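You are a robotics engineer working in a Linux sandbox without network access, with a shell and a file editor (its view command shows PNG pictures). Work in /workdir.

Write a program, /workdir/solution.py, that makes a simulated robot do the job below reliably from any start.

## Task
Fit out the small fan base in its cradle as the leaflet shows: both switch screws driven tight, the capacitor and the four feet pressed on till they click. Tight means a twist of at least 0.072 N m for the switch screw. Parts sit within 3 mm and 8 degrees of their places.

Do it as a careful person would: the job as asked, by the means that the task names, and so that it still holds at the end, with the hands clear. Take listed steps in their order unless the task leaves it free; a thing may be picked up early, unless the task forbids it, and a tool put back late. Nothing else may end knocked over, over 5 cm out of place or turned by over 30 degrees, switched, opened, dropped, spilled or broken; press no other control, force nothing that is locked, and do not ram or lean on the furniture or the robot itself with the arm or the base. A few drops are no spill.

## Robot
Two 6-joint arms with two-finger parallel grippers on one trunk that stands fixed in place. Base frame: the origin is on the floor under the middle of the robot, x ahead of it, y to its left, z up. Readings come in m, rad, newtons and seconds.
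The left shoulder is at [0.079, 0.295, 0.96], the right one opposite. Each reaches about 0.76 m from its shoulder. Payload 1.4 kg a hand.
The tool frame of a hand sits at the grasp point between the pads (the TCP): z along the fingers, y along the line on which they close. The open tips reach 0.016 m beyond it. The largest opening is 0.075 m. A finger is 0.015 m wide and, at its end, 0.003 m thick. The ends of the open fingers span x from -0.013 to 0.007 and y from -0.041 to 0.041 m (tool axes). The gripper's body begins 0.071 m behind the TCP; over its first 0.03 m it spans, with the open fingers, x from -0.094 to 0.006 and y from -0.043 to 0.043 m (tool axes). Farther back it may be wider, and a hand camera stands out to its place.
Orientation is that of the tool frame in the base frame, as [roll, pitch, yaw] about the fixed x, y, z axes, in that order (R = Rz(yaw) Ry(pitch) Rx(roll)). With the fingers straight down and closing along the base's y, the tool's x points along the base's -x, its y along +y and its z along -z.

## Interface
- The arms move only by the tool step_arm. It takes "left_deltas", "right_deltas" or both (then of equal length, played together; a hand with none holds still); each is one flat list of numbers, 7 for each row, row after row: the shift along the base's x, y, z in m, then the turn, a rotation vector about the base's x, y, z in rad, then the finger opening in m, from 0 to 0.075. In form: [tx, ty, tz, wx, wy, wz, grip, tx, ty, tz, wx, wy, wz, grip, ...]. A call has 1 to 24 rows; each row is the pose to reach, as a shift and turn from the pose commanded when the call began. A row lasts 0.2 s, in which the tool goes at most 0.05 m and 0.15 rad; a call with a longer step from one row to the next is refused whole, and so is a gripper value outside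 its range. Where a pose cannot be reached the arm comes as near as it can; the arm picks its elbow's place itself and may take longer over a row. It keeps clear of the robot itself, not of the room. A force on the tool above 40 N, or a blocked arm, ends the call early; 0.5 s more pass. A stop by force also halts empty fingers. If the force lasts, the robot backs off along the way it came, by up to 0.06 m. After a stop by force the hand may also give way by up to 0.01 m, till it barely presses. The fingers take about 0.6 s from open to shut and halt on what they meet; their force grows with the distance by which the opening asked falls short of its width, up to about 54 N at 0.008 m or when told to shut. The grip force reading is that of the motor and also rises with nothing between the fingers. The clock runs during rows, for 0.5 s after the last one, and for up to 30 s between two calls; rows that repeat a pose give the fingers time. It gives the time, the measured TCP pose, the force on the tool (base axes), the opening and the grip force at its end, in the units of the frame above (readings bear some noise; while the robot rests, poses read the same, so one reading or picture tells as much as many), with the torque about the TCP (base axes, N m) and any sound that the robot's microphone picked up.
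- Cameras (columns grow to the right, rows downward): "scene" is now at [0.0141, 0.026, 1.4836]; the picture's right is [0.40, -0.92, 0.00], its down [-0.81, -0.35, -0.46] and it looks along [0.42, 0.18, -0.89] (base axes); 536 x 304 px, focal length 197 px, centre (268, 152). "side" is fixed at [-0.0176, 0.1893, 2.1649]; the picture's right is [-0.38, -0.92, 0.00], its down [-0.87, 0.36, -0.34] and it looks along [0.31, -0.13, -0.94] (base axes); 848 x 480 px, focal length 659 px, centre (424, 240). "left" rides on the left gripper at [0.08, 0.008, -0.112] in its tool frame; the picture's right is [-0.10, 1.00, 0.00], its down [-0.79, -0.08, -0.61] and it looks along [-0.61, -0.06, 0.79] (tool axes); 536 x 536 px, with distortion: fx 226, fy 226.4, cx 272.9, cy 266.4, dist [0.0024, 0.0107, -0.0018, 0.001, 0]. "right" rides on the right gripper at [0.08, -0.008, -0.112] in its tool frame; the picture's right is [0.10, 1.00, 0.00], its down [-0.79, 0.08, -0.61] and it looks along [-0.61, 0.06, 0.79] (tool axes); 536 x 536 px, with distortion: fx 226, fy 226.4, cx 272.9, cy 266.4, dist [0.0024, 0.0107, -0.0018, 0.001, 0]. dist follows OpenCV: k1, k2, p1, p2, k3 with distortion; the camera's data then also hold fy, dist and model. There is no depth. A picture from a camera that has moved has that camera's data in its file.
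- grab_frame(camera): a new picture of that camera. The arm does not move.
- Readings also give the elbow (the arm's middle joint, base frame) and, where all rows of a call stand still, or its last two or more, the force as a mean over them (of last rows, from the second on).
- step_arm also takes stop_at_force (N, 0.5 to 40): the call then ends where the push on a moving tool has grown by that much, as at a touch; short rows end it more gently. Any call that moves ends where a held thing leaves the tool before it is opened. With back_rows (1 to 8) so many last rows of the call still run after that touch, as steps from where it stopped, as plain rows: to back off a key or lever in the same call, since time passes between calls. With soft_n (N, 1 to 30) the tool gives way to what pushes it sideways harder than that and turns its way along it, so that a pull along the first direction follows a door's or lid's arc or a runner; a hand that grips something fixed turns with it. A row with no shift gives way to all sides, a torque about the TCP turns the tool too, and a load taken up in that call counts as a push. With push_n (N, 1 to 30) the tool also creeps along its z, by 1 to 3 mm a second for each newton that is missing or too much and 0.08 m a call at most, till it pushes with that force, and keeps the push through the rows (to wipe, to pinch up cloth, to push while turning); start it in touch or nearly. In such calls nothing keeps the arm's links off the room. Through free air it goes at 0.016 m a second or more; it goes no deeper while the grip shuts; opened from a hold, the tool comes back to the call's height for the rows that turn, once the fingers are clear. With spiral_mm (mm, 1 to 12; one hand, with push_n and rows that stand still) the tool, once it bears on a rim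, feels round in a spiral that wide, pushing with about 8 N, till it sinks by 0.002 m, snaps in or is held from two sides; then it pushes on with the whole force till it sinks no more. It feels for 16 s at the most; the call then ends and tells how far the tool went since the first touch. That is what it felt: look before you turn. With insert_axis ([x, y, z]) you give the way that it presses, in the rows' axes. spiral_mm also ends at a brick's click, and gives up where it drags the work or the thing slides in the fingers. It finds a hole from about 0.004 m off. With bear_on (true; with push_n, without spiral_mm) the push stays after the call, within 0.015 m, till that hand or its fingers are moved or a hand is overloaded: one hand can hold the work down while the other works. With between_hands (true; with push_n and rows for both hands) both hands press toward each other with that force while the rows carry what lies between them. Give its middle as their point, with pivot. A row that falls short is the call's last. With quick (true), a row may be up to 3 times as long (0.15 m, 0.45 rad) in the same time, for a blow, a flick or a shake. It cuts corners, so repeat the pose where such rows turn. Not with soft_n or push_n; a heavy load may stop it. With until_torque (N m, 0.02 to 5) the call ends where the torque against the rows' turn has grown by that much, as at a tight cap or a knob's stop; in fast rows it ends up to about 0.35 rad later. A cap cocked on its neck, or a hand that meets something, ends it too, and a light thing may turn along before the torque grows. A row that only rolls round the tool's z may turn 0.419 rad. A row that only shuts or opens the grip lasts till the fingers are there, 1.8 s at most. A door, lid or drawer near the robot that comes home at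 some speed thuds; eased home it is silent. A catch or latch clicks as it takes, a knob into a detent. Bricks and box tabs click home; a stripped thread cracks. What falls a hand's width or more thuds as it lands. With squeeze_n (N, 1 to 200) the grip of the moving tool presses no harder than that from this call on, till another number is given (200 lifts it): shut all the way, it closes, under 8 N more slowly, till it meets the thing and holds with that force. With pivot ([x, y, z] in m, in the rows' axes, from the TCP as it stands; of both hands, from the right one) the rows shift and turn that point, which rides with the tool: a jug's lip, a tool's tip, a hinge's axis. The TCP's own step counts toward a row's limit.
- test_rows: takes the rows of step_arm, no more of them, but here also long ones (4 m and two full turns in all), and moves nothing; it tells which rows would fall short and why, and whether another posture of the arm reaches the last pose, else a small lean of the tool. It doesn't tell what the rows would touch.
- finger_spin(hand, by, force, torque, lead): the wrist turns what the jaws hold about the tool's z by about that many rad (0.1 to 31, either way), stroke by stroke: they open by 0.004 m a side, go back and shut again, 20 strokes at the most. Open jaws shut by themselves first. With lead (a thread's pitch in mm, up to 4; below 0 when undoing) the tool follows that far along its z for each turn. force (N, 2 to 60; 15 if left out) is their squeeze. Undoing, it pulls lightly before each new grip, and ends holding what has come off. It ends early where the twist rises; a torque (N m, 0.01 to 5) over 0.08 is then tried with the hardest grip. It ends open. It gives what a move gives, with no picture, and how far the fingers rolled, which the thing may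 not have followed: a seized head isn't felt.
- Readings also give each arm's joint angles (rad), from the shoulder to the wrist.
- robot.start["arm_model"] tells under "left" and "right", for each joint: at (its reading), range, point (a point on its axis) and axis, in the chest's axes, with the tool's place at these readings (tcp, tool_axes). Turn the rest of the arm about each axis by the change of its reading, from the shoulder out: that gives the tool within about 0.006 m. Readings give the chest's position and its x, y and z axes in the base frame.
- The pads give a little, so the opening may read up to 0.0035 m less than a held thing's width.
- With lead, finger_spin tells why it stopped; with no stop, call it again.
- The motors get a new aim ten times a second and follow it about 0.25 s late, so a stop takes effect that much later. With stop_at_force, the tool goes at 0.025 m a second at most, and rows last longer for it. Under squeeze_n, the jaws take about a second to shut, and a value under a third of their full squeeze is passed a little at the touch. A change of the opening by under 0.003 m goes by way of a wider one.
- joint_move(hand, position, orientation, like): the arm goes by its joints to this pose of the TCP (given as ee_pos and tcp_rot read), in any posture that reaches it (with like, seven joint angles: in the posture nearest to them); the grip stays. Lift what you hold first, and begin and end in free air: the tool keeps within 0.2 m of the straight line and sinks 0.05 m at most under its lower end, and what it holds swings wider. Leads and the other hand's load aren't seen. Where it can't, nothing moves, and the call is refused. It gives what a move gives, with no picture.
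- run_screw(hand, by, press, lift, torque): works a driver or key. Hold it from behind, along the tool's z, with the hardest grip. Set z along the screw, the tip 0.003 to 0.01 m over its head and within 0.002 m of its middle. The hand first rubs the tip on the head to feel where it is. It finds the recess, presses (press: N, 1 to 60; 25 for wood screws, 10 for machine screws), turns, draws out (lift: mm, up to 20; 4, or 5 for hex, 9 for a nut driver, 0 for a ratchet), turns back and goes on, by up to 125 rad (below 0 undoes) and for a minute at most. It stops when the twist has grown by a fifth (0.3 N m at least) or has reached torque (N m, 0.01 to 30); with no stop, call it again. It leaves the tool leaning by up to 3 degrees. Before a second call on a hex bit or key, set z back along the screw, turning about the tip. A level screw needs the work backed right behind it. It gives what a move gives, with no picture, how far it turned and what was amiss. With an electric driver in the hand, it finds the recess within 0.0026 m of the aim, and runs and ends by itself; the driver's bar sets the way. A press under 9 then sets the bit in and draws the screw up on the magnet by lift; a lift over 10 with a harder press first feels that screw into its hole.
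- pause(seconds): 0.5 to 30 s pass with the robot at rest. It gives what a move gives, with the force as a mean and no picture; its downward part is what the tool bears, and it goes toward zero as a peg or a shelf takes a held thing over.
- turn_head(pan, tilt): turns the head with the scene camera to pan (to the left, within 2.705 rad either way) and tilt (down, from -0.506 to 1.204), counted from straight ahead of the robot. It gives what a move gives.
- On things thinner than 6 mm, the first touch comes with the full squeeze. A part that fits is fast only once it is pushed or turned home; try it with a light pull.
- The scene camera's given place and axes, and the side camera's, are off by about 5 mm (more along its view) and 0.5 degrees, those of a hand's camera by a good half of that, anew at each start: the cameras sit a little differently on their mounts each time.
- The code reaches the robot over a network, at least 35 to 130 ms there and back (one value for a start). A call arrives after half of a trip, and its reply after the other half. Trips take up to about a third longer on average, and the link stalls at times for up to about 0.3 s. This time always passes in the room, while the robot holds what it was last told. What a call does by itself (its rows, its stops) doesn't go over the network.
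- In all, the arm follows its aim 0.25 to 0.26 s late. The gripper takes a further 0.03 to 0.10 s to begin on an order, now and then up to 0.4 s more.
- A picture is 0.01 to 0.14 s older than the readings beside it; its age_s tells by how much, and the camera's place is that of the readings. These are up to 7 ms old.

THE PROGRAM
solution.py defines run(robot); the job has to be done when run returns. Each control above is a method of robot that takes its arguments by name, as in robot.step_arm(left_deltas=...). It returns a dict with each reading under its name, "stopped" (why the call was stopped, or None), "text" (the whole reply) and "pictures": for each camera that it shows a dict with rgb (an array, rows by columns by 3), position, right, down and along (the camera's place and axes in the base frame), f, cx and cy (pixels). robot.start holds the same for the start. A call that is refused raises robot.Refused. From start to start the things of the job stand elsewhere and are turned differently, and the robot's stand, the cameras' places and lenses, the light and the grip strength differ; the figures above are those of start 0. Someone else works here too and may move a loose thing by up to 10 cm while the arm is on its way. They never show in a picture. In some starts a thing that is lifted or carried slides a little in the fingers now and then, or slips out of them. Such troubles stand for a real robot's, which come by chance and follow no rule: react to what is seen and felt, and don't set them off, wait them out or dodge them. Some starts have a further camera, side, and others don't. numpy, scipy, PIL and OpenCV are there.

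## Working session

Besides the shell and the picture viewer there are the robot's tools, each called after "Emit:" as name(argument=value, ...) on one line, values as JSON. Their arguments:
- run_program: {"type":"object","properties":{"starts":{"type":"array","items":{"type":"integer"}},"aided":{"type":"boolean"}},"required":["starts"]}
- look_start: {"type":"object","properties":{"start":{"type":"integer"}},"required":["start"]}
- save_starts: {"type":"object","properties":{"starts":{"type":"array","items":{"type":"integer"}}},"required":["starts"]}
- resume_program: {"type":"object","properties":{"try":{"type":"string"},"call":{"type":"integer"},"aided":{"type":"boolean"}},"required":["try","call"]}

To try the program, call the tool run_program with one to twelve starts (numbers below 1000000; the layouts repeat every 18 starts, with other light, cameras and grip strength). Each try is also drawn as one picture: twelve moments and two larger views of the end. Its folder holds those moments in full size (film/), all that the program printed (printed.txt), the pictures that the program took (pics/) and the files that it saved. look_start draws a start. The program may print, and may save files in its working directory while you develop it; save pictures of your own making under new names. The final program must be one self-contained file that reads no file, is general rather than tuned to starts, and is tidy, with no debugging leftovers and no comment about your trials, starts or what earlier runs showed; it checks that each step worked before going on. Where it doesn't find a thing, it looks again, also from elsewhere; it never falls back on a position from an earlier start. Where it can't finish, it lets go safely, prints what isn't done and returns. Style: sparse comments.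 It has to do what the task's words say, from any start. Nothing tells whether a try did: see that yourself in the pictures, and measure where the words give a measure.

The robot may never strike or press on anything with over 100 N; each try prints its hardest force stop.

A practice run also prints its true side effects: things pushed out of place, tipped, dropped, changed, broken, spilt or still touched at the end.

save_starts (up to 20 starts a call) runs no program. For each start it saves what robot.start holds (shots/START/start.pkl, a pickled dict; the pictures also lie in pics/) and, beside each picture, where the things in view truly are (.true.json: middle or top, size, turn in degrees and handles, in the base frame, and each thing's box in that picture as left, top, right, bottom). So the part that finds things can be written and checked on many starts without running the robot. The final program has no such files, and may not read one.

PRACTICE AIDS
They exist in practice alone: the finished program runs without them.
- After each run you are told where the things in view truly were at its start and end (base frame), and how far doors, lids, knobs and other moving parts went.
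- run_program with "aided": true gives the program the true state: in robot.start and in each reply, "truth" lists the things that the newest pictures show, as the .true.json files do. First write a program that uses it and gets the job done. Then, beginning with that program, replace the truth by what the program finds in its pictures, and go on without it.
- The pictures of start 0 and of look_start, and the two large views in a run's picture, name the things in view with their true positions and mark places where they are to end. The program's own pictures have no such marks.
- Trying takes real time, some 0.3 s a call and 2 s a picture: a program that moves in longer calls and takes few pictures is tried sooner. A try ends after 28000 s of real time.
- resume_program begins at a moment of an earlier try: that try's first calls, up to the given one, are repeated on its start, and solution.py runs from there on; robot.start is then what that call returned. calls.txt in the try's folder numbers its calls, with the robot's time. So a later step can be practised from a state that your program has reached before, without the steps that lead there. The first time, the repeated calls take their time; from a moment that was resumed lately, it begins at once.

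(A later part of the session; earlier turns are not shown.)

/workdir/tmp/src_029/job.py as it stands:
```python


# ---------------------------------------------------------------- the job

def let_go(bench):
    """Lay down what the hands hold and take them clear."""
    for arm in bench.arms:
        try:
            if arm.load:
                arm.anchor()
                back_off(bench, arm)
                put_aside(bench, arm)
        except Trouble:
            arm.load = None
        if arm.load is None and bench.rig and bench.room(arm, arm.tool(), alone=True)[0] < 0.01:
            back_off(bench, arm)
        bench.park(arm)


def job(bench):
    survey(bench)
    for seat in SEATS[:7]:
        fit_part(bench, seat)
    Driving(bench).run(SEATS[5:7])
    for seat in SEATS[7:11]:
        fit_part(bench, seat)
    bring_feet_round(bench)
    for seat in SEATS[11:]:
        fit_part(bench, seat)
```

```bash
cd /workdir && sed -n 1,290p src/handle.py
```

```text
# ---------------------------------------------------------------- taking, carrying and fitting

def nearest_turn(kind, T, like):
    """Of the poses that look the same as T the one nearest to another."""
    if kind.round:
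        x = T[:3, :3].T @ like[:3, 0]
        return T @ flat(0, 0, 0, math.atan2(x[1], x[0]))
    return max((T @ turn for turn in kind.turns), key=lambda S: np.trace(S[:3, :3].T @ like[:3, :3]))


def best_fit(view, shape, starts, stiff, prior, reaches=(4, 3, 2, 1.5, 1.5)):
    return max((fit_edges(shape, T, [view], stiff, reaches, prior) for T in starts), key=lambda fit: fit.score)


def unhide(view, T):
    view.hiders = [h for h in view.hiders if h[1] is not T]


def shows(view, shape, T):
    """The share of the shape's edges that the picture could show."""
    return len(view.visible(shape, T)) / max(1, len(shape.seen(apply(inv(T), view.T[:3, 3]))))


def presence(bench, view, thing, T):
    """The share of the thing's outline in the picture that is filled with its colour."""
    sort_colours(bench, view)
    mask = paint(view, np.zeros(view.odd.shape, np.uint8), thing.shape, T)
    y, x = np.nonzero(cv2.erode(mask, np.ones((3, 3))))
    pts = view.on_level(np.c_[x, y], apply(T, thing.kind.middle)[2]) if len(x) else np.zeros((0, 3))
    ok = ~view.hidden(pts[::3])
    return np.mean((view.odd & np.isin(view.colour, FAMILY[thing.kind.colour]))[y, x][::3][ok]) if ok.sum() > 3 else 0.0


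def confirm(bench, view, thing):
    """Correct the thing's pose by a close picture. False: it is not there. None: its place does not show."""
    unhide(view, thing.T)
    if shows(view, thing.shape, thing.T) < (0.25 if thing.name == 'plate' else 0.5):
        return None
    starts = [shifted(thing.T, np.r_[d, 0] * 0.0035) for d in ((0, 0), *COMPASS[::2])]
    fit = best_fit(view, thing.shape, starts, lying(thing.kind, thing.T, 0.003, 0.1), thing.T, (5, 4, 3, 2, 1.5, 1.5))
    filled = presence(bench, view, thing, fit.T)
    say('confirm', thing.name, 'share %.2f presence %.2f base %.2f' % (fit.share, filled, view.share), (fit.T - thing.T)[:3, 3] * 1e3, pic=(view, thing.shape, fit.T))
    if not (fit.share > 0.6 and filled > 0.2 or fit.share > 0.35 and filled > 0.55):
        return False
    at, thing.T = thing.at, None
    rivals = study(bench, view, [thing.name]) if fit.share < 0.8 and len(thing.kind.rests) > 1 else []
    thing.T = fit.T
    return not any(s.rest != thing.rest and math.dist(s.at, at) < 0.02 and s.score > 0.3 and s.share > fit.share + 0.15 for s in rivals)


def leeway(R, shift, turn):
    """Weights for Arm.settle: what the tool may be off by along and about these axes (mm, mrad)."""
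    return block_diag(R.T, R.T) / (np.r_[np.ones(3) * shift, np.ones(3) * turn] * 1e-3)[:, None]


def upright_axes(tool):
    """Axes with z up and y along the line on which the fingers close."""
    return flat(0, 0, 0, math.atan2(-tool[0, 1], tool[1, 1]))[:3, :3]


def finger_room(bench, arm, tools, gap, but):
    return bench.room(arm, tools, hand_balls(round(gap / MM), arm.side), but=but, alone=True)


def way_out(bench, arm, tool, balls, but=None):
    """The direction, in the plane of the pads, in which the hand best backs off from the pose."""
    def merit(d):
        tools = np.array([shifted(tool, d * s) for s in (0.006, 0.012, 0.02, 0.03, 0.045, 0.06)])
        room = np.minimum(0.012, bench.room(arm, tools, balls, but=but, alone=True))
        return room.mean() + room.min() + 0.003 * d[2] - 0.001 * d @ tool[:3, 2] - 0.02 * np.mean(arm.reach(tools)[1] < 0)

    ways = [tool[:3, :3] @ (math.sin(a), 0, -math.cos(a)) for a in np.radians(np.arange(-90, 91, 10))]
    return max([d for d in ways if d[2] > 0.6] or [EZ], key=merit)


def back_off(bench, arm, but=None, least=0.03):
    """Leave a tight place, until there is room to travel."""
    tool = arm.tool()
    back = way_out(bench, arm, tool, arm.balls(), but)
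    path = []
    for s in (0.005, 0.013, 0.02, 0.03, 0.045, 0.06, 0.08):
        q, room = arm.solve(shifted(tool, back * s))
        path.append(q if room > 0 else bench.raised(arm, arm.q, s))
        if s >= least and bench.room(arm, arm.tool(path[-1]), alone=True)[0] > 0.015:
            break
    arm.follow(path, pace=0.5)


def take(bench, move, thing):
    """True if the hand has the thing; if not, the thing's place is known anew."""
    arm, first = move.arm, thing.T
    grip = inv(thing.T) @ move.take
    slack = next((s for s in (0.024, 0.02, 0.016, 0.012) if finger_room(bench, arm, move.take, move.width + s, thing)[0] > 0.004), move.slack)
    gap = min(move.width + slack, OPEN)
    back = way_out(bench, arm, move.take, hand_balls(round(gap / MM), arm.side), thing)
    above = max(0.006, (apply(thing.T, thing.shape.hull)[:, 2].max() + 0.004 - apply(move.take, (0, 0, 0.016))[2]) / back[2])

    def at(distance):
        return shifted(thing.T @ grip, back * distance)

    def room(*distances):
        return finger_room(bench, arm, [at(s) for s in distances], gap, thing).min()

    def watched(distance):
        view = bench.look(arm)
        unhide(view, thing.T)
        fit = fit_edges(thing.shape, thing.T, [view], lying(thing.kind, first, 0.003, 0.1), (4, 3, 2, 1.5, 1.5), first)
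        if fit.share > 0.5 and fit.count > 12 and shows(view, thing.shape, thing.T) > 0.25:
            thing.T = fit.T
        watched.dbg = (view, thing.shape, thing.T), fit.share, view.share
        return at(distance)

    stops = [0, above, above + 0.018]
    while room(stops[-1]) < 0.012 and len(stops) < 7 and arm.reach(at(stops[-1] + 0.015))[1] > 0:
        stops.append(stops[-1] + 0.015)
    thing.misses.append((arm.name, move.take[:3, :3]))
    if not bench.travel(arm, arm.solve(at(stops[-1]))[0], gap):
        return False
    view = bench.look(arm)
    there = confirm(bench, view, thing)
    if there is None:
        view = bench.look_at(arm, thing.at, 0.15 + thing.shape.ball[3], show=thing.skin)
        there = view is not None and confirm(bench, view, thing)
        if there is not False:
            if not bench.travel(arm, arm.solve(at(stops[-1]))[0]):
                return False
            bench.look(arm)
    if there is False:
        recover(bench, thing, thing.at, [view] if view else [])
        return False
    if arm.reach(at(0))[1] < 0 or room(0) < move.room - 0.002:
        say('grip no longer fits')
        thing.misses.pop()
        return False
    axes, n = upright_axes(move.take), len(arm.dbg)
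    for near, far in reversed(list(zip(stops, stops[1:]))):
        tight = min(room(near, (near + far) / 2) + 0.002, 1 if near else slack / 2) / MM
        if tight < 7:
            arm.settle(lambda: watched(far), leeway(axes, (max(1.2, tight / 2.5), max(1.0, tight / 3.5), 4), 30), tries=6)
        arm.follow([arm.solve(at(s))[0] for s in ((near + far) / 2, near + 0.001)], pace=0.3)
    off = arm.settle(lambda: watched(0), leeway(axes, np.array([1.3, 1.0, 1]) * thing.kind.ease, (35, 70, 40)), tries=10)
    slip = untwist(inv(at(0)) @ arm.tool())
    if off < 3 + move.rough:
        arm.fingers(0)
    say('take', thing.name, arm.name, 'q2 %.2f slack %.0f room %.0f off %.1f n %d' % (arm.q[2], slack * 1e3, tight, off, len(arm.dbg) - n), slip * 1e3,
        'gap %.1f of %.1f' % (arm.gap * 1e3, move.width * 1e3), 'share %.2f base %.2f' % watched.dbg[1:], pic=watched.dbg[0])
    if not (0.003 if move.rough else move.width - 0.005) < arm.gap < move.width + 0.002:
        arm.fingers(gap)
        arm.follow([arm.solve(at(s))[0] for s in stops[1:]], pace=0.4)
        return False
    thing.held, thing.T, thing.width, arm.load = inv(move.G @ twist(slip * (1, 0, 1, 0, 1, 0))), None, min(move.width, arm.gap + 0.003), thing
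    thing.misses = []
    back_off(bench, arm)
    thing.gauged_at = arm.q
    if move.rough:
        gauge_pinched(bench.look(arm))
    elif not gauge(bench.look(arm)) and not thing.doubted:
        move.put, move.rough, thing.doubted = None, True, True
    return True


def in_hand(thing, shifts, turns):
    """How firmly the pads fix the held thing's pose, for fit_edges: the ways it may shift and how far it may turn, in the tool's axes."""
    loose = block_diag(np.eye(3) * 0.0003 ** 2 + sum(np.outer(s, s) for s in shifts), np.diag(np.square(turns)))
    A = adjoint(pose(None, (0, 0, -0.01)) @ thing.held)
    stiff = A.T @ np.linalg.inv(loose) @ A
    stiff[5, 5] += 1e6 * thing.kind.round
    return stiff


def gauge(view):
    """See how the hand holds what it has taken. Along the line of sight, the grip itself tells more than the picture."""
    thing, P = view.arm.load, view.load
    unhide(view, P)
    across = unit(np.cross(EY, thing.held[:3, 3] - view.arm.lens[:3, 3]))
    starts = [view.tool @ shifted(thing.held, across * s * MM) for s in (0, -2, 2, -4, 4)]
    stiff = in_hand(thing, (across * 0.0015, EY * 0.0005), (0.02, 0.008 + 0.3 * thing.shape.ball[3] * (not thing.kind.round), 0.02 + 0.2 * thing.kind.round))
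    fit = best_fit(view, thing.shape, starts, stiff, P)
    say('gauge', 'share %.2f n %d base %.2f' % (fit.share, fit.count, view.share), untwist(inv(view.tool) @ fit.T @ inv(thing.held)) * 1e3, pic=(view, thing.shape, fit.T))
    if fit.share < 0.55:
        pivot, stiff = pose(None, apply(thing.held, thing.kind.middle)), in_hand(thing, (EX * 0.002, EZ * 0.002), (0.02, 0.15, 0.05))
        starts = [view.tool @ pivot @ pose(rot(EY * a)) @ inv(pivot) @ thing.held for a in (-0.9, -0.6, -0.3, 0.3, 0.6, 0.9)]
        other = best_fit(view, thing.shape, starts, stiff, None, (5, 4, 3, 2, 1.5, 1.5))
        say(' regauge', 'share %.2f n %d' % (other.share, other.count), untwist(inv(view.tool) @ other.T @ inv(thing.held)) * 1e3)
        fit = other if other.share > max(0.65, fit.share + 0.25) else fit
    if fit.share > 0.45:
        thing.held = inv(view.tool) @ fit.T
    return fit.share > 0.45


def gauge_pinched(view):
    """A nipped thing has either stayed as it lay or turned to lie flat between the pads."""
    thing, pivot = view.arm.load, pose(None, (0, 0, 0.012))
    unhide(view, view.load)
    y = thing.held[1, :3]
    axis = thing.held[:3, :3] @ unit(y * ((1, 1, 0) if thing.kind.round and abs(y[2]) < 0.7 else abs(y) == abs(y).max()))
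    turn = unit(np.cross(axis, EY)) * math.acos(min(1, axis[1]))
    starts = [pivot @ pose(rot(turn * s)) @ inv(pivot) @ thing.held for s in (1, 0.5, 0)]
    stiff = in_hand(thing, np.eye(3) * 0.0015, (0.08, 0.08, 0.08))
    fit = max((fit_edges(thing.shape, view.tool @ T, [view], stiff, (5, 4, 3, 2, 1.5, 1.5)) for T in starts), key=lambda fit: fit.score)
    say('gauge pinched', 'share %.2f n %d' % (fit.share, fit.count), 'turn', turn * 1e3, untwist(inv(view.tool) @ fit.T @ inv(thing.held)) * 1e3, pic=(view, thing.shape, fit.T))
    thing.held = inv(view.tool) @ fit.T if fit.share > 0.45 else starts[0]


def watch_load(view):
    """Follow the load if it has clearly slid or swung in the pads."""
    thing, P = view.arm.load, view.load
    unhide(view, P)
    still = fit_edges(thing.shape, P, [view], [1e-4] * 3 + [2e-3] * 3, (1.5, 1.5))
    if still.count > 40 and still.share < 0.7:
        down, pivot = -unit(view.tool[2, :3] * (1, 0, 1)), pose(None, (0, 0, 0.01))
        starts = [shifted(thing.held, down * s * MM) for s in (0, -3, 3, -6, 6)]
        starts += [pivot @ pose(rot(EY * a * min(0.15, 0.004 / thing.shape.ball[3]))) @ inv(pivot) @ thing.held for a in (-1, 1, -2, 2)]
        stiff = in_hand(thing, (down * 0.0025, EX * 0.0008, EZ * 0.0008), (0.02, 0.08, 0.02))
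        fit = best_fit(view, thing.shape, [view.tool @ T for T in starts], stiff, P)
        if fit.share > max(0.75, still.share + 0.3):
            say('SLID', 'share %.2f was %.2f n %d' % (fit.share, still.share, fit.count), untwist(inv(view.tool) @ fit.T @ inv(thing.held)) * 1e3, pic=(view, thing.shape, fit.T))
            thing.held = inv(view.tool) @ fit.T
    return view


def release(bench, arm):
    thing = arm.load
    arm.shake([arm.q], [0.6] * 2)
    thing.T, thing.held, arm.load = arm.tool() @ thing.held, None, None
    slack = next((s for s in (0.016, 0.012, 0.008) if finger_room(bench, arm, arm.tool(), thing.width + s, thing)[0] > 0.0015), 0.005)
    arm.fingers(thing.width + slack)
    back_off(bench, arm, thing)


def set_down(bench, arm, goal, rest):
    thing = arm.load

    def tool(height=0.0):
        return shifted(goal, EZ * height) @ inv(thing.held)

    if not bench.travel(arm, arm.solve(tool(0.025))[0]):
        return False
    arm.follow([arm.solve(tool(0.006))[0]], pace=0.3)
    watch_load(bench.look(arm))
    arm.settle(lambda: tool(0.004), leeway(np.eye(3), (4, 4, 2), (20, 20, 60)), tries=6)
    for _ in range(3):
        before = arm.tool()[2, 3]
        arm.dip(0.005)
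        if before - arm.tool()[2, 3] < 0.002 and before < tool(0.005)[2, 3]:
            break
    off = (arm.tool() - tool())[:3, 3]
    release(bench, arm)
    thing.T, thing.rest = shifted(goal, off * (1, 1, 0)), rest
    say('set down', off * 1e3, thing.at, tru(thing.name.split()[-1], thing.at))
    return True


def aim(arm, goal, tip, hover, shift, lean, spin, tries):
    """Hold the tool so that lowering it by the shoulder brings it to the goal; tip is the point that counts."""
    lever = arm.tool()[:3, :3] @ tip
    moved = np.block([[np.eye(3), np.cross(lever, np.eye(3))], [np.zeros((3, 3)), np.eye(3)]])
    arc = moved @ arm.chain.jacobian(arm.q)[:, 1]
    along = np.eye(6) - np.outer(arc / arc[2] * (1, 1, 0, 1, 1, 1), np.eye(6)[2])
    return arm.settle(goal, leeway(np.eye(3), (shift, shift, 2), (lean, lean, spin)) @ along @ moved, np.eye(6)[2] * hover / 0.002, tries)


def press(arm, tip, forces):
    """Push down harder and harder; True at a click."""
    before = arm.clicks
    for force in forces:
        arm.dip(0.001, force, tip)
        say(' push', force, arm.clicks - before)
        if arm.clicks > before:
            return True
    return False


class Fitting:
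    """Brings the thing that an arm holds into its seat, which it may be let go above by drop."""

    def __init__(self, bench, arm, seat, goal, drop):
        self.bench, self.arm, self.thing, self.seat, self.goal, self.drop = bench, arm, arm.load, seat, goal, drop
        self.aside, self.touches = np.zeros(3), 0

    def tool(self, height):
        return shifted(self.goal, EZ * height + self.aside) @ inv(self.thing.held)

    def at(self, height):
        return self.arm.solve(self.tool(height))[0]

    @property
    def error(self):
```

```bash
cd /workdir && sed -n 291,561p src/handle.py; cat src/job.py; cat tmp/e.py
```

```text
        return (self.arm.tool() @ self.thing.held - self.goal)[:3, 3]

    @property
    def tip(self):
        return self.thing.held[:3, 3]

    def see(self, tag=None):
        self.view = watch_load(self.bench.look(self.arm))
        if tag:
            say(tag, untwist(inv(self.goal) @ self.arm.tool() @ self.thing.held)[3:] * 1e3, 'xyz', self.error * 1e3, 'base %.2f' % self.view.share,
                tru_in(self.bench, self.thing, self.goal), pic=(self.view, self.thing.shape, self.arm.tool() @ self.thing.held) if tag == ' stuck' else None)
        return self.error[2]

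    def watched(self, height):
        self.see()
        return self.tool(height)

    def learn(self):
        """The camera tells little about the distance to the thing; the height at which it bears beside its seat does."""
        ray = unit(self.tip - self.arm.lens[:3, 3])
        loose = np.outer(ray, ray) * (4 if self.thing.kind.round else 2) / (1 + 4 * self.touches) + np.diag([0.1, 0, 0.1])
        up = self.arm.tool()[2, :3]
        self.thing.held = shifted(self.thing.held, loose @ up / (up @ loose @ up + 0.3) * np.clip(self.seat.depth - self.error[2], -0.005, 0.005))
        self.touches += 1

    def lift(self):
        self.arm.follow([self.at(h) for h in np.linspace(self.error[2], self.seat.depth + 0.005, 3)[1:]], pace=0.3)

    def feel(self):
        """Set a stem down beside its hole on purpose, to learn where its end is."""
        arm, seat, side = self.arm, self.seat, upright_axes(self.tool(0))[:, 1] * 0.004
        self.aside = max((side, -side), key=lambda d: self.bench.room(arm, shifted(self.tool(seat.depth), d), arm.balls()[:-len(self.thing.shape.skin)], alone=True)[0])
        aim(arm, lambda: self.watched(seat.depth), self.tip, 0.004, 1.0, 30, 90, 5)
        height = self.error[2]
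        for depth in (height - seat.depth + 0.001, 0.003, 0.003):
            arm.dip(depth)
            before, height = height, self.see(' feel')
            if before - height < 0.0008:
                self.touches = 0
                self.learn()
                break
        self.lift()
        self.aside = np.zeros(3)

    def enter(self):
        arm, seat, size = self.arm, self.seat, self.thing.shape.ball[3]
        n = len(arm.dbg)
        off = aim(arm, lambda: self.watched(seat.depth), self.tip, 0.0035, seat.fine, min(30, 1.2 / size), 90 if self.thing.kind.round else min(25, 0.6 / size), 8)
        say(' aim %.1f n %d q2 %.2f' % (off, len(arm.dbg) - n, arm.q[2]), self.error * 1e3, 'aside', self.aside[:2] * 1e3)
        if off > 3:
            return False
        low = max(seat.depth - 0.006, self.drop - 0.001, -0.002)
        arm.dip(self.error[2] - low)
        height = self.see(' dip')
        if height > seat.depth + 0.002:
            arm.dip(height - low, 1.5, self.tip)
            height = self.see(' dip again')
        level = height
        for turn, force in enumerate(np.array([2.5, 4, 6]) * seat.push):
            if height < self.drop + seat.near or turn and height > seat.depth - 0.002:
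                break
            arm.shake([arm.q, self.at(max(self.drop - 0.001, height - 0.005))], [0.9] * 4, -EZ * force, self.tip)
            height = self.see(' shaken')
        if height < self.drop + seat.near:
            return True
        self.see(' stuck')
        if abs(height - level) < 0.0015 and level > seat.depth - (0.0015 if self.touches else 0.003):
            self.learn()
        return False

    def press(self):
        """True if the part is as good as home; a slanting finger may bear on something just before the click."""
        return press(self.arm, self.tip, (6, 10, 14)) or self.see(' no click') < 0.003

    def come_over(self):
        arm, seat = self.arm, self.seat
        heights = seat.depth + np.array([0.02, 0.03, 0.045, 0.06])
        high = next((h for h in heights if self.bench.room(arm, self.tool(h), alone=True)[0] > 0.012), heights[-1])
        if not self.bench.travel(arm, self.bench.raised(arm, self.at(seat.depth), high - seat.depth)):
            return False
        self.see()
        if self.bench.room(arm, self.tool(seat.depth + 0.008), alone=True)[0] < 0.006:
            arm.settle(lambda: self.watched(high), leeway(np.eye(3), (1.5, 1.5, 6), 30), tries=4)
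        arm.follow([self.at(h) for h in np.linspace(high, seat.depth + 0.006, 4)[1:]], pace=0.3)
        return True

    def run(self):
        arm, seat, clicks = self.arm, self.seat, self.arm.clicks
        for attempt in range(12):
            if attempt == 5:
                back_off(self.bench, arm)
                if self.bench.travel(arm, self.thing.gauged_at):
                    gauge(self.bench.look(arm))
            if attempt in (0, 5):
                self.aside = np.zeros(3)
                if not self.come_over():
                    return False
                if self.thing.kind.round:
                    self.feel()
            entered = self.enter()
            if (arm.clicks > clicks or entered and self.press()) if seat.clicks else entered:
                say('IN', self.thing.name, 'attempt', attempt)
                return True
            self.lift()
            self.aside = np.r_[COMPASS[attempt * 7 % 16], 0] * 0.0005 * math.sqrt(attempt if attempt < 5 else attempt - 4)
        back_off(self.bench, arm)
        return False


def push_home(bench, thing, forces):
    """Press on the thing's top with the tips of the shut fingers. True at a click."""
    top, G = EZ * thing.shape.hull[:, 2].max(), []
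    for yaw, lean in itertools.product(np.arange(0, 2 * math.pi / len(thing.kind.turns), math.pi / 12), np.radians(np.arange(-50, 51, 10))):
        R = rot(EZ * yaw) @ rot(EY * lean) @ DOWN
        G.append(pose(R, top - R @ (0.00575 if R[2, 0] < -0.01 else -0.0043 if R[2, 0] > 0.01 else 0.0007, 0, 0.016)))
    options = [(arm, *grip_costs(bench, arm, thing, thing.T, 0, (np.array(G), np.zeros(len(G))))) for arm in bench.arms]
    arm, cost, tools = min(options, key=lambda o: o[1].min())
    if not np.isfinite(cost.min()):
        return False
    tool = tools[cost.argmin()]
    tip = apply(inv(tool) @ thing.T, top)
    say('push home', thing.name, arm.name, 'cost %.1f tilt %.0f' % (cost.min(), math.degrees(math.acos(min(1, -tool[2, 2])))))

    def watched():
        bench.look(arm)
        return tool

    bench.park(bench.other(arm))
    if not bench.travel(arm, bench.raised(arm, arm.solve(tool)[0], 0.03), 0):
        return False
    arm.follow([arm.solve(shifted(watched(), EZ * 0.01))[0]], pace=0.3)
    clicks = arm.clicks
    if aim(arm, watched, tip, 0.007, 1.3, 50, 150, 5) < 3:
        arm.dip((arm.tool() - tool)[2, 3] + 0.001)
        if arm.clicks == clicks:
            press(arm, tip, forces)
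        say(' pushed', (arm.tool() - watched())[:3, 3] * 1e3, arm.clicks - clicks)
    back_off(bench, arm, thing)
    return arm.clicks > clicks


def sits(view, thing):
    """Whether the picture shows the thing down in its seat."""
    unhide(view, thing.T)
    stiff = [0.0006, 0.0006, 0.004, 0.04, 0.04, 0.001 if thing.kind.round else 0.03]
    fit = best_fit(view, thing.shape, [shifted(thing.T, EZ * h * MM) for h in (0, 3, 6, 9, 12)], stiff, thing.T)
    say('check', thing.name, 'share %.2f n %d base %.2f' % (fit.share, fit.count, view.share), untwist(inv(thing.T) @ fit.T) * 1e3, tru_in(None, thing, thing.T), pic=(view, thing.shape, fit.T))
    return fit.share > 0.6 and fit.count > 20 and (fit.T - thing.T)[2, 3] < 0.0025 and fit.T[2, 2] > math.cos(0.09)


def near_seat(views, thing):
    """The pose of a thing that has stayed on or near its seat, by these pictures together; None if it does not show there."""
    lean, pivot = min(0.45, 0.008 / thing.shape.ball[3]), pose(None, thing.kind.middle)
    ways = [(np.zeros(2), np.zeros(2))] + [(d * 0.003, d[::-1] * (-s, s)) for d in COMPASS[::2] for s in (0, lean)]
    starts = [thing.T @ pivot @ pose(rot((*turn, 0)), (*shift, h * MM)) @ inv(pivot) for shift, turn in ways for h in (0, 5, 10)]
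    stiff = [0.003, 0.003, 0.005, 0.2, 0.2, 0.001 if thing.kind.round else 0.15]
    fit = max((fit_edges(thing.shape, T, views, stiff, (4, 3, 2, 1.5, 1.5)) for T in starts), key=lambda fit: fit.score)
    say('near seat', thing.name, 'share %.2f n %d' % (fit.share, fit.count), untwist(inv(thing.T) @ fit.T) * 1e3, pic=[(view, thing.shape, fit.T) for view in views])
    return fit.T if fit.share > 0.55 and fit.count > 20 * len(views) else None


def check_seat(bench, arm, thing):
    """True if the thing sits. One that stands proud is pushed down; one that lies amiss is found anew."""
    if sits(bench.look(arm), thing):
        return True
    seat, at = thing.T, thing.at
    for last in (False, True):
        views = []
        for spin in (None, 1.1, -1.1):
            view = glance(bench, at, 0.14 + thing.shape.ball[3], show=thing.skin, spin=spin) if len(views) < 2 else None
            if view is not None:
                if sits(view, thing):
                    return True
                views.append(view)
        T = near_seat(views, thing) if views else None
        if T is None:
            try:
                recover(bench, thing, at, views)
            except Missing:
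                thing.T = seat
            return math.dist(thing.at, at) < 0.002
        shift, turn = apply(T, thing.kind.middle) - at, np.linalg.norm(rotvec(T[:3, :3] @ seat[:3, :3].T))
        if np.linalg.norm(shift) < 0.0025 and turn < 0.1:
            return True
        if last or thing.name == 'screw' or np.linalg.norm(shift[:2]) > 0.003 or turn > 0.2:
            thing.T, thing.rest = T, 0
            return False
        push_home(bench, thing, (3, 6))


def insert(bench, arm, seat):
    thing, clicks = arm.load, arm.clicks
    cost, tools, drop = seat_costs(bench, arm, thing, seat, (inv(thing.held)[None], np.array([thing.width])), -0.003)
    if not np.isfinite(cost[0]):
        say('held badly')
        return False
    goal = shifted(tools[0] @ thing.held, -EZ * drop[0])
    if not Fitting(bench, arm, seat, goal, drop[0]).run():
        return False
    release(bench, arm)
    thing.T = nearest_turn(thing.kind, bench.base @ seat.T, goal)
    if seat.clicks:
        seat.fast = arm.clicks > clicks or any(push_home(bench, thing, (6, 10, 14, 18)) for _ in range(2))
    thing.fitted = seat.fast or check_seat(bench, arm, thing)
    return thing.fitted


def put_aside(bench, arm):
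    """Lay the load down wherever the hand can, at need tilted as it is held. True if it is known how it lies then."""
    thing, options = arm.load, []
    grips = inv(thing.held)[None], np.array([thing.width])
    rests = list(enumerate(thing.kind.rests + [thing.kind.resting((arm.tool() @ thing.held)[:3, :3])]))[thing.name == 'driver':]
    for spot in spare_spots(bench, thing):
        for (index, rest), yaw in itertools.product(rests, np.arange(0, 2 * math.pi, math.pi / 6)):
            cost, tools = grip_costs(bench, arm, thing, flat(spot[0], spot[1], TABLE, yaw) @ rest, 0.009, grips, -0.001)
            options.append((cost[0] + 3 * (index > 0) + 12 * (index == rests[-1][0]), tools[0], index))
    for cost, tool, index in sorted(options, key=lambda o: o[0])[:12:3]:
        if np.isfinite(cost) and set_down(bench, arm, tool @ thing.held, index):
            return index < rests[-1][0]
    raise Trouble('there is no place to lay down the ' + thing.name)


def carry_out(bench, thing, move, seat=None):
    """Make the move and cope with what goes amiss. True if the thing has been taken."""
    arm = move.arm
    say('move', thing.name, arm.name, 'cost %.1f' % move.cost, 'tilt %.0f' % math.degrees(math.acos(min(1, -move.take[2, 2]))), move.rest, move.drop, 'rough' * move.rough)
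    bench.park(bench.other(arm))
    try:
        if not take(bench, move, thing):
            return False
        if move.put is not None and move.rest is None:
            seat.done = insert(bench, arm, seat)
        elif move.put is not None and arm.reach(move.put @ inv(move.G) @ inv(thing.held))[1] > 0:
            set_down(bench, arm, move.put @ inv(move.G), move.rest)
        if arm.load and (not put_aside(bench, arm) or move.rough):
            recover(bench, thing, thing.at)
    except Dropped:
        look_for_dropped(bench, arm)
    return True


def look_for_dropped(bench, arm):
    say('DROPPED')
    thing, near = arm.load, arm.tool()[:3, 3]
    thing.held = arm.load = None
    arm.anchor()
    back_off(bench, arm)
    recover(bench, thing, near)


def fit_part(bench, seat):
    for _ in range(12):
        carry_out(bench, *choose(bench, seat), seat)
        if seat.done:
            return
    raise Trouble('the %s does not go in' % seat.name)


def bring_feet_round(bench):
    """Fetch the feet that the hands could no longer get at once the plate is on."""
    ghosts = [Thing(seat.name, bench.base @ seat.T, 0) for seat in SEATS if seat.name in ('plate', 'foot')]
    for foot in [t for t in bench.things if t.name == 'foot']:
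        for _ in range(4):
            for arm in bench.arms:
                arm.fix = np.eye(4)
            bench.things += ghosts
            cost = min(grip_costs(bench, arm, foot, foot.T, 0.009)[0].min() for arm in bench.arms)
            del bench.things[-len(ghosts):]
            move = any_move(bench, foot) if cost > 6 else None
            if move is None or move.cost > cost - 1.5 or carry_out(bench, foot, move):
                break


# ---------------------------------------------------------------- the job

def job(bench):
    survey(bench)
    for seat in SEATS[:7]:
        fit_part(bench, seat)
    Driving(bench).run(SEATS[5:7])
    for seat in SEATS[7:11]:
        fit_part(bench, seat)
    bring_feet_round(bench)
    for seat in SEATS[11:]:
        fit_part(bench, seat)


def let_go(bench, arm):
    """Lay down what the hand holds and take it clear."""
    arm.anchor()
    if bench.rig and bench.room(arm, arm.tool(), alone=True)[0] < 0.01:
        back_off(bench, arm)
    if arm.load:
        put_aside(bench, arm)
    bench.park(arm)


def run(robot):
    bench = Bench(robot)
    for step in [job] + [functools.partial(let_go, arm=arm) for arm in bench.arms]:
        try:
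            step(bench)
        except Exception as trouble:
            print('Stopped:', trouble)
    left = ['fit the ' + seat.name for seat in SEATS if not seat.done]
    left += ['tighten a screw' for seat in SEATS if seat.name == 'screw' and not seat.fast]
    left += ['make the %s click' % seat.name for seat in SEATS if seat.clicks and seat.done and not seat.fast]
    print('Not done: ' + ', '.join(left) if left else 'All parts are fitted.')
TODO={0:[4,5,6,11,12],1:[10,11,12,13,14,15],3:['B',11,12,13,14,15],4:[0,1,2,3,4,5,6],5:[4,5,6,8,11,12,13],7:[4,'B',11,12,13,14,15],10:[4,5,6,11,12,13,14],12:[0,1,2,3,4,7,8,9,10],9:[2,4,5,6,'D'],2:[4,5,'G'],14:[4,5,'G'],16:[4,5,6,'D']}
CAP=1150
def run(robot):
    robot=Spy(robot)
    try:
        W=Bench(robot);survey(W);patch(W);checkpoint(W,'survey')
        steps(W,TODO[START%18])
        for a in W.arms: W.park(a)
    except Enough: say('CAP')
    except Exception: trouble()
    finish(robot)
```

```bash
cd /workdir && cat src/screw.py
```

```text
# ---------------------------------------------------------------- driving the screws

def driver_grip(lean, height):
    return pose(rot(-EY * math.radians(lean)) @ DOWN, (0, 0, height * MM))


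def sweep(bench, arm, G, at, lifts, but=None):
    """The longest run of turns, clockwise, through which the hand can hold the upright driver with its tip at the point."""
    yaws = math.atan2(*(at - arm.root)[1::-1]) + np.radians(np.arange(180, -181, -5))
    ok = np.ones(len(yaws), bool)
    for lift in lifts:
        tools = np.array([flat(*(at + EZ * lift), yaw) @ G for yaw in yaws])
        ok &= arm.reach(tools)[1] > 0.03
        if ok.any():
            ok[ok] = bench.room(arm, tools[ok], hand_balls(23, arm.side), but=but, alone=True) > 0.005
    names = ndimage.label(ok)[0]
    return yaws[names == np.bincount(names[ok]).argmax()] if ok.any() else yaws[:0]


def handle_end(view, T):
    """How far along its axis the driver is from T, by the lower end of its yellow handle; None if that does not show."""
    eye = apply(inv(T), view.T[:3, 3])
    front, s = unit(eye * (1, 1, 0)), np.arange(-25, 25, 0.25) * MM
    pts = [front * 0.0063 + np.cross(EZ, front) * u + np.outer(0.060 + s, EZ) for u in (-0.0015, 0, 0.0015)]
    c = view.colours(view.project(apply(T, np.vstack(pts)))).reshape(3, -1, 3).mean(0)
    yellow = (c[:, :2].min(1) - c[:, 2]) / (c.max(1) + 20)
    k = np.argmin(np.cumsum(yellow - 0.42))
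    if not 16 < k < len(s) - 16 or yellow[k:k + 16].mean() < 0.45:
        return None
    return s[k - 8 + np.argmax(ndimage.gaussian_filter1d(c[:, :2].min(1) - c[:, 2], 2, order=1)[k - 8:k + 9])]


class Stand:
    """A hole that the driver can stand in: in its block, or in a post of the base while it changes hands."""

    def __init__(self, top, depth, play, block=None):
        self.own, self.depth, self.play, self.block = np.array(top), depth, play, block

    def top(self, bench):
        return apply(self.block.T if self.block else bench.base, self.own)

    def yaws(self, bench, arm, G, driver):
        return sweep(bench, arm, G, self.top(bench), (-self.depth, 0.008), driver)

    def look(self, bench, arm):
        view = bench.look(arm)
        if self.block:
            unhide(view, self.block.T)
            first = self.block.T
            starts = [shifted(first, np.r_[d, 0] * 0.004) for d in ((0, 0), *COMPASS[::4])]
            fit = best_fit(view, TOOL_BLOCK, starts, lying(self.block.kind, first, 0.003, 0.03), first, (5, 4, 3, 2, 1.5, 1.5))
            say('  block', 'share %.2f n %d base %.2f' % (fit.share, fit.count, view.share), (fit.T - first)[:3, 3] * 1e3, pic=(view, TOOL_BLOCK, fit.T))
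            if fit.share > 0.45:
                self.block.T = fit.T
            view.hiders.append((TOOL_BLOCK, self.block.T, 0))
        return view


def middle(yaws):
    return yaws[len(yaws) // 2]


class Driving:
    """Turns the screws by swinging the hand round the upright driver, a quarter turn at a time."""
    GRIPS = [(lean, height) for lean in (20, 30, 40, 48, 56, 63, 70) for height in (82, 100)]
    ASIDES = [(0, 0), (0, 0), (2.5, 0), (-2.5, 0), (0, 2), (0, -2), (5, 0), (-5, 0), (2.5, 2), (-2.5, -2), (2.5, -2), (-2.5, 2)]
    STROKE, HEAD, RECESS = math.radians(112), 0.016, 0.0028

    def __init__(self, bench):
        self.bench, self.arm = bench, None
        self.driver, block = (next((t for t in bench.things if t.name == name), None) for name in ('driver', 'tool block'))
        if self.driver is None or block is None:
            raise Trouble('the driver or its block is not to be found')
        self.block, self.posts = Stand((0, 0, 0.046), 0.04, 0.001, block), [Stand(np.r_[at, POST] * MM, 0.02, 0.0007) for at in POSTS[2:]]
        self.stand, self.home = self.block, yaw_of(self.driver.T)

    def facing(self):
        """The held driver's pose in the tool frame, turned about its axis so that x points away from the hand."""
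        x = self.driver.held[2, :3]
        return self.driver.held @ flat(0, 0, 0, math.atan2(x[1], x[0]))

    def tip(self):
        return (self.arm.tool() @ self.driver.held)[:3, 3]

    def tool(self, tip, yaw):
        return flat(*tip, yaw) @ inv(self.facing())

    def see(self, stand=None):
        view = stand.look(self.bench, self.arm) if stand else self.bench.look(self.arm)
        slide = handle_end(view, view.load)
        if slide is not None:
            self.driver.held = self.driver.held @ pose(None, EZ * slide)
        if slide is None or abs(slide) > 0.001: say('  slide', slide)
        self.view = view
        return view

    def swing(self, point):
        """Turn the driver about its handle, as it does in the pads, so that its tip lies on the upright line through the point."""
        d = apply(inv(self.arm.tool() @ self.driver.held), np.r_[point[:2], self.tip()[2]]) / 0.11
        self.driver.held = self.driver.held @ pose(None, EZ * 0.11) @ pose(rot((d[1], -d[0], 0))) @ pose(None, -EZ * 0.11)

    def sight(self, view, stand, wide):
        """Find how the driver leans in its stand."""
        driver, top = self.driver, stand.top(self.bench)
        unhide(view, driver.T)
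        hinge = pose(None, EZ * (top[2] - driver.T[2, 3]))
        prior = pose(driver.T[:3, :3], top) @ inv(hinge)
        A = adjoint(inv(hinge))
        stiff = A.T @ np.diag(1 / np.square([stand.play, stand.play, 0.001] + [0.1 if wide else 0.015] * 2 + [1e-3])) @ A
        leans = [(0, 0)] + ([d * r for r, n in ((0.06, 3), (0.12, 2), (0.18, 1)) for d in COMPASS[::n]] if wide else list(COMPASS[::4] * 0.03))
        fit = best_fit(view, DRIVER, [prior @ hinge @ pose(rot((*d, 0))) @ inv(hinge) for d in leans], stiff, prior, (6, 4, 3, 2, 1.5, 1.5))
        say('  sight', 'share %.2f n %d' % (fit.share, fit.count), 'lean', fit.T[:2, 2] * 1e3, 'tip z %.1f' % (fit.T[2, 3] * 1e3), tru('screwdriver'), pic=(view, DRIVER, fit.T))
        if fit.share > 0.35:
            driver.T = fit.T
        return fit.share > 0.35

    def take(self, arm, G, yaw):
        bench, driver, stand = self.bench, self.driver, self.stand
        bench.park(bench.other(arm))

        def at(back):
            """The closing pads set it upright between them; along them the hand goes by how it leans."""
            top, turn = stand.top(bench), flat(0, 0, 0, yaw)
            lean = pose(rot(EY * math.asin(driver.T[:3, 2] @ turn[:3, 0])))
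            return pose(None, top) @ turn @ lean @ pose(None, EZ * (driver.T[2, 3] - top[2])) @ G @ pose(None, -EZ * back)

        def watched(back):
            self.sight(stand.look(bench, arm), stand, False)
            return at(back)

        arm.grip = OPEN
        if not (bench.face(arm, stand.top(bench) + EZ * 0.05, 0.22) and self.sight(stand.look(bench, arm), stand, True)):
            raise Trouble('the driver is not in its stand')
        bench.go(arm, arm.solve(at(0.05))[0])
        arm.follow([arm.solve(watched(0.025))[0], arm.solve(at(0))[0]], pace=0.4)
        off = arm.settle(lambda: watched(0), leeway(flat(0, 0, 0, yaw)[:3, :3], (2, 1.3, 2), (20, 25, 50)), tries=6)
        arm.fingers(0)
        say('take driver', arm.name, 'off %.1f gap %.1f' % (off, arm.gap * 1e3), tru('screwdriver'))
        if not 0.017 < arm.gap < 0.026:
            arm.fingers(OPEN)
            back_off(bench, arm, driver, 0.06)
            raise Trouble('the driver is not gripped')
        stand.look(bench, arm)
        slip = untwist(inv(at(0)) @ arm.tool())
        driver.held = inv(G @ twist(slip * (1, 0, 1, 0, 1, 0))) @ flat(0, 0, 0, yaw_of(driver.T) - yaw)
        depth, start = stand.top(bench)[2] - driver.T[2, 3], arm.tool()
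        driver.T, driver.width, arm.load, self.arm, self.stand = None, 0.0234, driver, arm, None
        axis = (start @ driver.held)[:3, 2]
        arm.follow([arm.solve(shifted(start, axis * s))[0] for s in np.linspace(0, depth + 0.015, 6)[1:]], pace=0.3)
        view = self.see()
        unhide(view, view.load)
        T = view.tool @ self.facing()
        fit = fit_edges(DRIVER, T, [view], [3e-4, 0.002, 3e-4, 0.02, 0.002, 0.001], (5, 4, 3, 2, 1.5, 1.5))
        say('  in hand', 'share %.2f' % fit.share, untwist(inv(T) @ fit.T) * 1e3, 'grip', untwist(G @ self.facing()) * 1e3, tru('screwdriver'), pic=(view, DRIVER, fit.T))
        if fit.share > 0.4:
            driver.held = inv(view.tool) @ fit.T @ inv(self.facing()) @ driver.held

    def hover(self, point, yaw, stand=None):
        arm, tool = self.arm, self.tool(point, yaw)
        self.bench.go(arm, self.bench.raised(arm, arm.solve(tool)[0], 0.03))
        self.see(stand)
        arm.follow([arm.solve(self.tool(point + EZ * 0.008, yaw))[0]], pace=0.3)

    def point(self, where, yaw, fine, stand=None):
        def watched():
            self.see(stand)
            return self.tool(where(), yaw)

        n = len(self.arm.dbg)
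        off = aim(self.arm, watched, self.driver.held[:3, 3], 0.005, fine, 30, 70, 6)
        say(' point %.1f n %d q2 %.2f' % (off, len(self.arm.dbg) - n, self.arm.q[2]), (self.tip() - where()) * 1e3)
        return off

    def put(self, stand, yaw):
        bench, arm, driver = self.bench, self.arm, self.driver
        self.hover(stand.top(bench), yaw, stand)

        def depth():
            self.see(stand)
            say('  depth', (self.tip() - stand.top(bench)) * 1e3, tru('screwdriver'))
            return (stand.top(bench) - self.tip())[2]

        for aside in ((0, 0), (3, 0), (-3, 0), (0, 2.5), (0, -2.5), (5.5, 0), (-5.5, 0), (8, 0), (-8, 0)):
            aside = apply(flat(0, 0, 0, yaw), (*aside, 0)) * MM
            for _ in range(3):
                if self.point(lambda: stand.top(bench) + aside, yaw, 1.0, stand) < 2:
                    break
                arm.follow([arm.solve(self.tool(stand.top(bench) + EZ * z, yaw))[0] for z in (0.02, 0.008)], pace=0.3)
            arm.dip((self.tip() - stand.top(bench))[2] + 0.007)
            arm.shake([arm.q, arm.solve(self.tool(stand.top(bench) + aside - EZ * 0.009, yaw))[0]], [0.9] * 4, -EZ * 2, driver.held[:3, 3])
            if depth() > 0.005:
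                break
            arm.follow([arm.solve(self.tool(stand.top(bench) + EZ * 0.008, yaw))[0]], pace=0.3)
        else:
            raise Trouble('the driver does not go into its stand')
        self.swing(stand.top(bench))
        deep = (stand.top(bench) - self.tip())[2]
        while deep < 0.04:
            path = [arm.solve(self.tool(stand.top(bench) - EZ * (deep + s), yaw))[0] for s in (0.006, 0.012)]
            arm.shake([arm.q] + path, [0.8] * 4, -EZ * 1.5, driver.held[:3, 3])
            before, deep = deep, depth()
            if deep < before + 0.003:
                break
        arm.shake([arm.q], [0.6] * 2)
        T, tool = arm.tool() @ driver.held, arm.tool()
        driver.T, driver.held, arm.load, self.arm, self.stand = flat(*(stand.top(bench) - EZ * deep), yaw_of(T)), None, None, None, stand
        arm.fingers(OPEN)
        arm.follow([arm.solve(tool @ pose(None, -EZ * s))[0] for s in (0.02, 0.04, 0.06)], pace=0.4)
        say('stood', 'deep %.1f' % (deep * 1e3), 'yaw off home %.0f' % math.degrees(wrap(yaw_of(T) - self.home)), tru('screwdriver'))

    def turns(self, arm, G, seat):
        return sweep(self.bench, arm, G, apply(self.bench.base @ seat.T, EZ * self.HEAD), (-0.007, 0.007), self.driver)

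    def ready(self, arm, G, seat, creep=0.0):
        """How much more than a stroke the hand can swing at the screw, also after the driver has crept in the pads."""
        leans = [G @ pose(rot(EY * a)) for a in {0, creep}]
        return min(np.ptp(yaws) if len(yaws) else 0 for yaws in (self.turns(arm, H, seat) for H in leans)) - self.STROKE

    def grips(self):
        return [(arm, driver_grip(lean, height), abs(lean - 45) / 30 + abs(height - 100) / 30) for arm in self.bench.arms for lean, height in self.GRIPS]

    def fetch(self, seats):
        """Get the driver into a hand that can turn the first of the screws, by way of a post if need be."""
        bench, driver = self.bench, self.driver
        for arm in bench.arms:
            arm.fix = np.eye(4)
        options = []
        for arm, G, cost in self.grips():
            spare = [self.ready(arm, G, seat, -0.1) for seat in seats]
            if spare[0] > 0:
                options.append((cost + sum(3 * (s <= 0) - min(max(s, 0), 0.5) for s in spare), arm, G))
        if self.stand is self.block:
            direct = [(cost, arm, G, self.block.yaws(bench, arm, G, driver)) for cost, arm, G in options]
            direct = [option for option in direct if len(option[3]) > 2]
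            if direct:
                _, arm, G, yaws = min(direct, key=lambda o: o[0])
                say('direct', arm.name, np.degrees(math.acos(-G[2, 2])), G[2, 3], np.degrees(yaws[[0, -1]]))
                return self.take(arm, G, middle(yaws))
            first = [(cost - 0.05 * min(12, len(yaws), max(len(p.yaws(bench, arm, G, driver)) for p in self.posts)) * 5, arm, G, yaws)
                     for arm, G, cost in self.grips() for yaws in [self.block.yaws(bench, arm, G, driver)] if len(yaws)]
            if not first:
                raise Trouble('the driver is out of reach')
            _, arm, G, yaws = min(first, key=lambda o: o[0])
            say('first', arm.name, np.degrees(math.acos(-G[2, 2])), G[2, 3], np.degrees(yaws[[0, -1]]))
            self.take(arm, G, middle(yaws))
        ways = []
        for post in self.posts if self.arm else [self.stand]:
            puts = post.yaws(bench, self.arm, inv(self.facing()), driver) if self.arm else np.zeros(9)
            for cost, arm, G in sorted(options, key=lambda o: o[0])[:6] if len(puts) else []:
                yaws = post.yaws(bench, arm, G, driver)
                if len(yaws):
                    ways.append((cost + 5 / len(puts) + 5 / len(yaws), post, middle(puts), arm, G, middle(yaws)))
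        if not ways:
            raise Trouble('no hand can turn the screw')
        _, post, put, arm, G, yaw = min(ways, key=lambda w: w[0])
        say('relay', post.own * 1e3, arm.name, np.degrees(math.acos(-G[2, 2])), G[2, 3])
        if self.arm:
            self.put(post, put)
        self.take(arm, G, yaw)

    def put_back(self):
        """Stand the driver in its block, turned as it was found."""
        bench, driver = self.bench, self.driver

        def edge(yaws):
            return 1 / np.minimum(np.arange(len(yaws)) + 1, len(yaws) - np.arange(len(yaws))) ** 2

        for last in (False, True):
            arm, G = self.arm, inv(self.facing())
            arm.fix = np.eye(4)
            ahead = yaw_of(G @ driver.held) - self.home
            yaws = self.block.yaws(bench, arm, G, driver)
            cost = (wrap(yaws + ahead) / 0.15) ** 2 + edge(yaws)
            if len(yaws) and (last or cost.min() < 3):
                return self.put(self.block, yaws[cost.argmin()])
            ways = []
            for other, H, own in self.grips():
                c = self.block.yaws(bench, other, H, driver)
                for post in self.posts if len(c) else []:
                    a, b = post.yaws(bench, arm, G, driver), post.yaws(bench, other, H, driver)
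                    if len(a) and len(b):
                        (A, B, C), (ea, eb, ec) = np.ix_(a, b, c), np.ix_(edge(a), edge(b), edge(c))
                        cost = (wrap(A + ahead - B + C) / 0.15) ** 2 + 3 * (ea + eb + ec)
                        i, j, _ = np.unravel_index(cost.argmin(), cost.shape)
                        ways.append((cost.min() + own, post, a[i], other, H, b[j]))
            if last or not ways:
                break
            _, post, put, other, H, yaw = min(ways, key=lambda w: w[0])
            say('relay back', post.own * 1e3, other.name, np.degrees(math.acos(-H[2, 2])), H[2, 3])
            self.put(post, put)
            self.take(other, H, yaw)
        raise Trouble('the driver cannot be put back')

    def draw_out(self, top, back):
        """A bit that is still wound up in a tight screw would lift the base with it, so it is turned back first."""
        arm = self.arm
        for _ in range(4):
            if back:
                arm.shake([arm.q, arm.solve(self.tool(self.tip(), yaw_of(arm.tool() @ self.facing()) + back))[0]], [0.8] * 4)
            low, tool, deep = arm.q, arm.tool(), top - self.tip()[2]
            arm.follow([arm.solve(shifted(tool, EZ * z))[0] for z in (0.002, deep + 0.008)], pace=0.5)
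            if back:
                self.see()
                say(' drawn', (self.tip()[2] - top) * 1e3, (arm.tool() - tool)[:3, 3] * 1e3, arm.fix[:3, 3] * 1e3, tru('fan base'))
            if not back or self.tip()[2] > top:
                return
            arm.follow([low], pace=0.3)
            self.see()
            back = 0.06

    def tighten(self, seat, seats):
        """The tip's height tells whether it is in the recess and whether the screw goes down; the twist tells when it is tight."""
        bench, driver = self.bench, self.driver
        head = apply(bench.base @ seat.T, EZ * self.HEAD)
        top, misses, tights, levels, twists, end = head, 0, 0, [], [], None
        for stroke in range(self.MOST):
            if self.arm is None or self.ready(self.arm, inv(self.facing()), seat) < -0.1:
                self.fetch(seats)
                levels, twists, end = [], [], None
            arm = self.arm
            yaws = self.turns(arm, inv(self.facing()), seat)
            span = min(self.STROKE, np.ptp(yaws))
            if end is None:
                end = middle(yaws) - span / 2
                self.hover(top, end + span)
            end = np.clip(end, yaws[-1], yaws[0] - span)
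            now = end + wrap(yaw_of(arm.tool() @ self.facing()) - end - span / 2) + span / 2
            arm.follow([arm.solve(self.tool(top + EZ * 0.008, yaw))[0] for yaw in np.linspace(now, end + span, 8)[1:]])
            aside = np.array(self.ASIDES[misses % len(self.ASIDES)]) * MM

            def place(yaw, z):
                return apply(flat(head[0], head[1], z, yaw), (*aside, 0))

            if self.point(lambda: place(end + span, top[2]), end + span, 0.9) > 3:
                continue
            arm.dip(self.tip()[2] - top[2] + 0.006)
            self.see()
            level, felt, tight = self.tip()[2], [], False
            say(' dip', stroke, (self.tip() - top) * 1e3, 'aside', aside * 1e3)
            for piece in range(3 * (level > top[2] - 0.0072)):
                path = np.linspace(end + span * (1 - piece / 3), end + span * (2 - piece) / 3, 4)[1:]
                arm.follow([arm.solve(self.tool(place(yaw, level), yaw))[0] for yaw in path], force=-EZ * (5 if stroke < 15 else 7), at=driver.held[:3, 3])
                felt.append(arm.reply[arm.name + '_ft_torque'][2])
                tight = felt[-1] > (np.median(twists, 0)[piece] + 0.21 if len(twists) > 2 else 0.4)
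                if tight:
                    break
            self.see()
            sunk = top[2] - self.tip()[2]
            say(' end', stroke, (arm.tool() @ self.facing())[:3, :3].T @ (self.tip() - head) * 1e3, 'sunk %.1f' % (sunk * 1e3), 'felt', felt, 'lean %.0f' % math.degrees(math.acos(-driver.held[2, 2])),
                [(c[0][2], c[1]) for c in tru('screw', head)], pic=(self.view, SCREW, shifted(bench.base @ seat.T, top - head)) if stroke % 6 == 0 else None)
            engaged = felt and (0.0015 if levels else -0.002) < sunk < 0.0075 and np.linalg.norm((self.tip() - head)[:2]) < 0.008
            if engaged:
                levels.append(self.tip()[2])
                twists += [felt] * (len(felt) == 3)
                top = np.r_[head[:2], np.clip(top[2] - (sunk - self.RECESS) * 0.6, head[2] - 0.009, head[2] + 0.002)]
            stalled = len(levels) > 7 and np.mean(levels[-8:-5]) - np.mean(levels[-3:]) < 0.0003
            if engaged and not (stalled and aside.any()):
                self.swing(head)
            misses = misses + 1 if stalled or not engaged else 0
            tights = tights + 1 if tight and engaged else 0
            self.draw_out(top[2], 0.2 * tight)
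            if tights > (0 if top[2] < head[2] - 0.003 else 2):
                say('TIGHT', stroke, 'down %.1f' % ((head - top)[2] * 1e3))
                seat.fast = True
                return
            if misses > len(self.ASIDES) and not levels:
                break
        if self.MOST < 40: return
        raise Trouble('a switch screw is not tight')

    MOST = 60

    def run(self, seats):
        try:
            for k, seat in enumerate(seats):
                self.tighten(seat, seats[k:])
        except Dropped:
            self.arm.load = self.arm = None
            raise
        finally:
            if self.arm:
                self.put_back()
```

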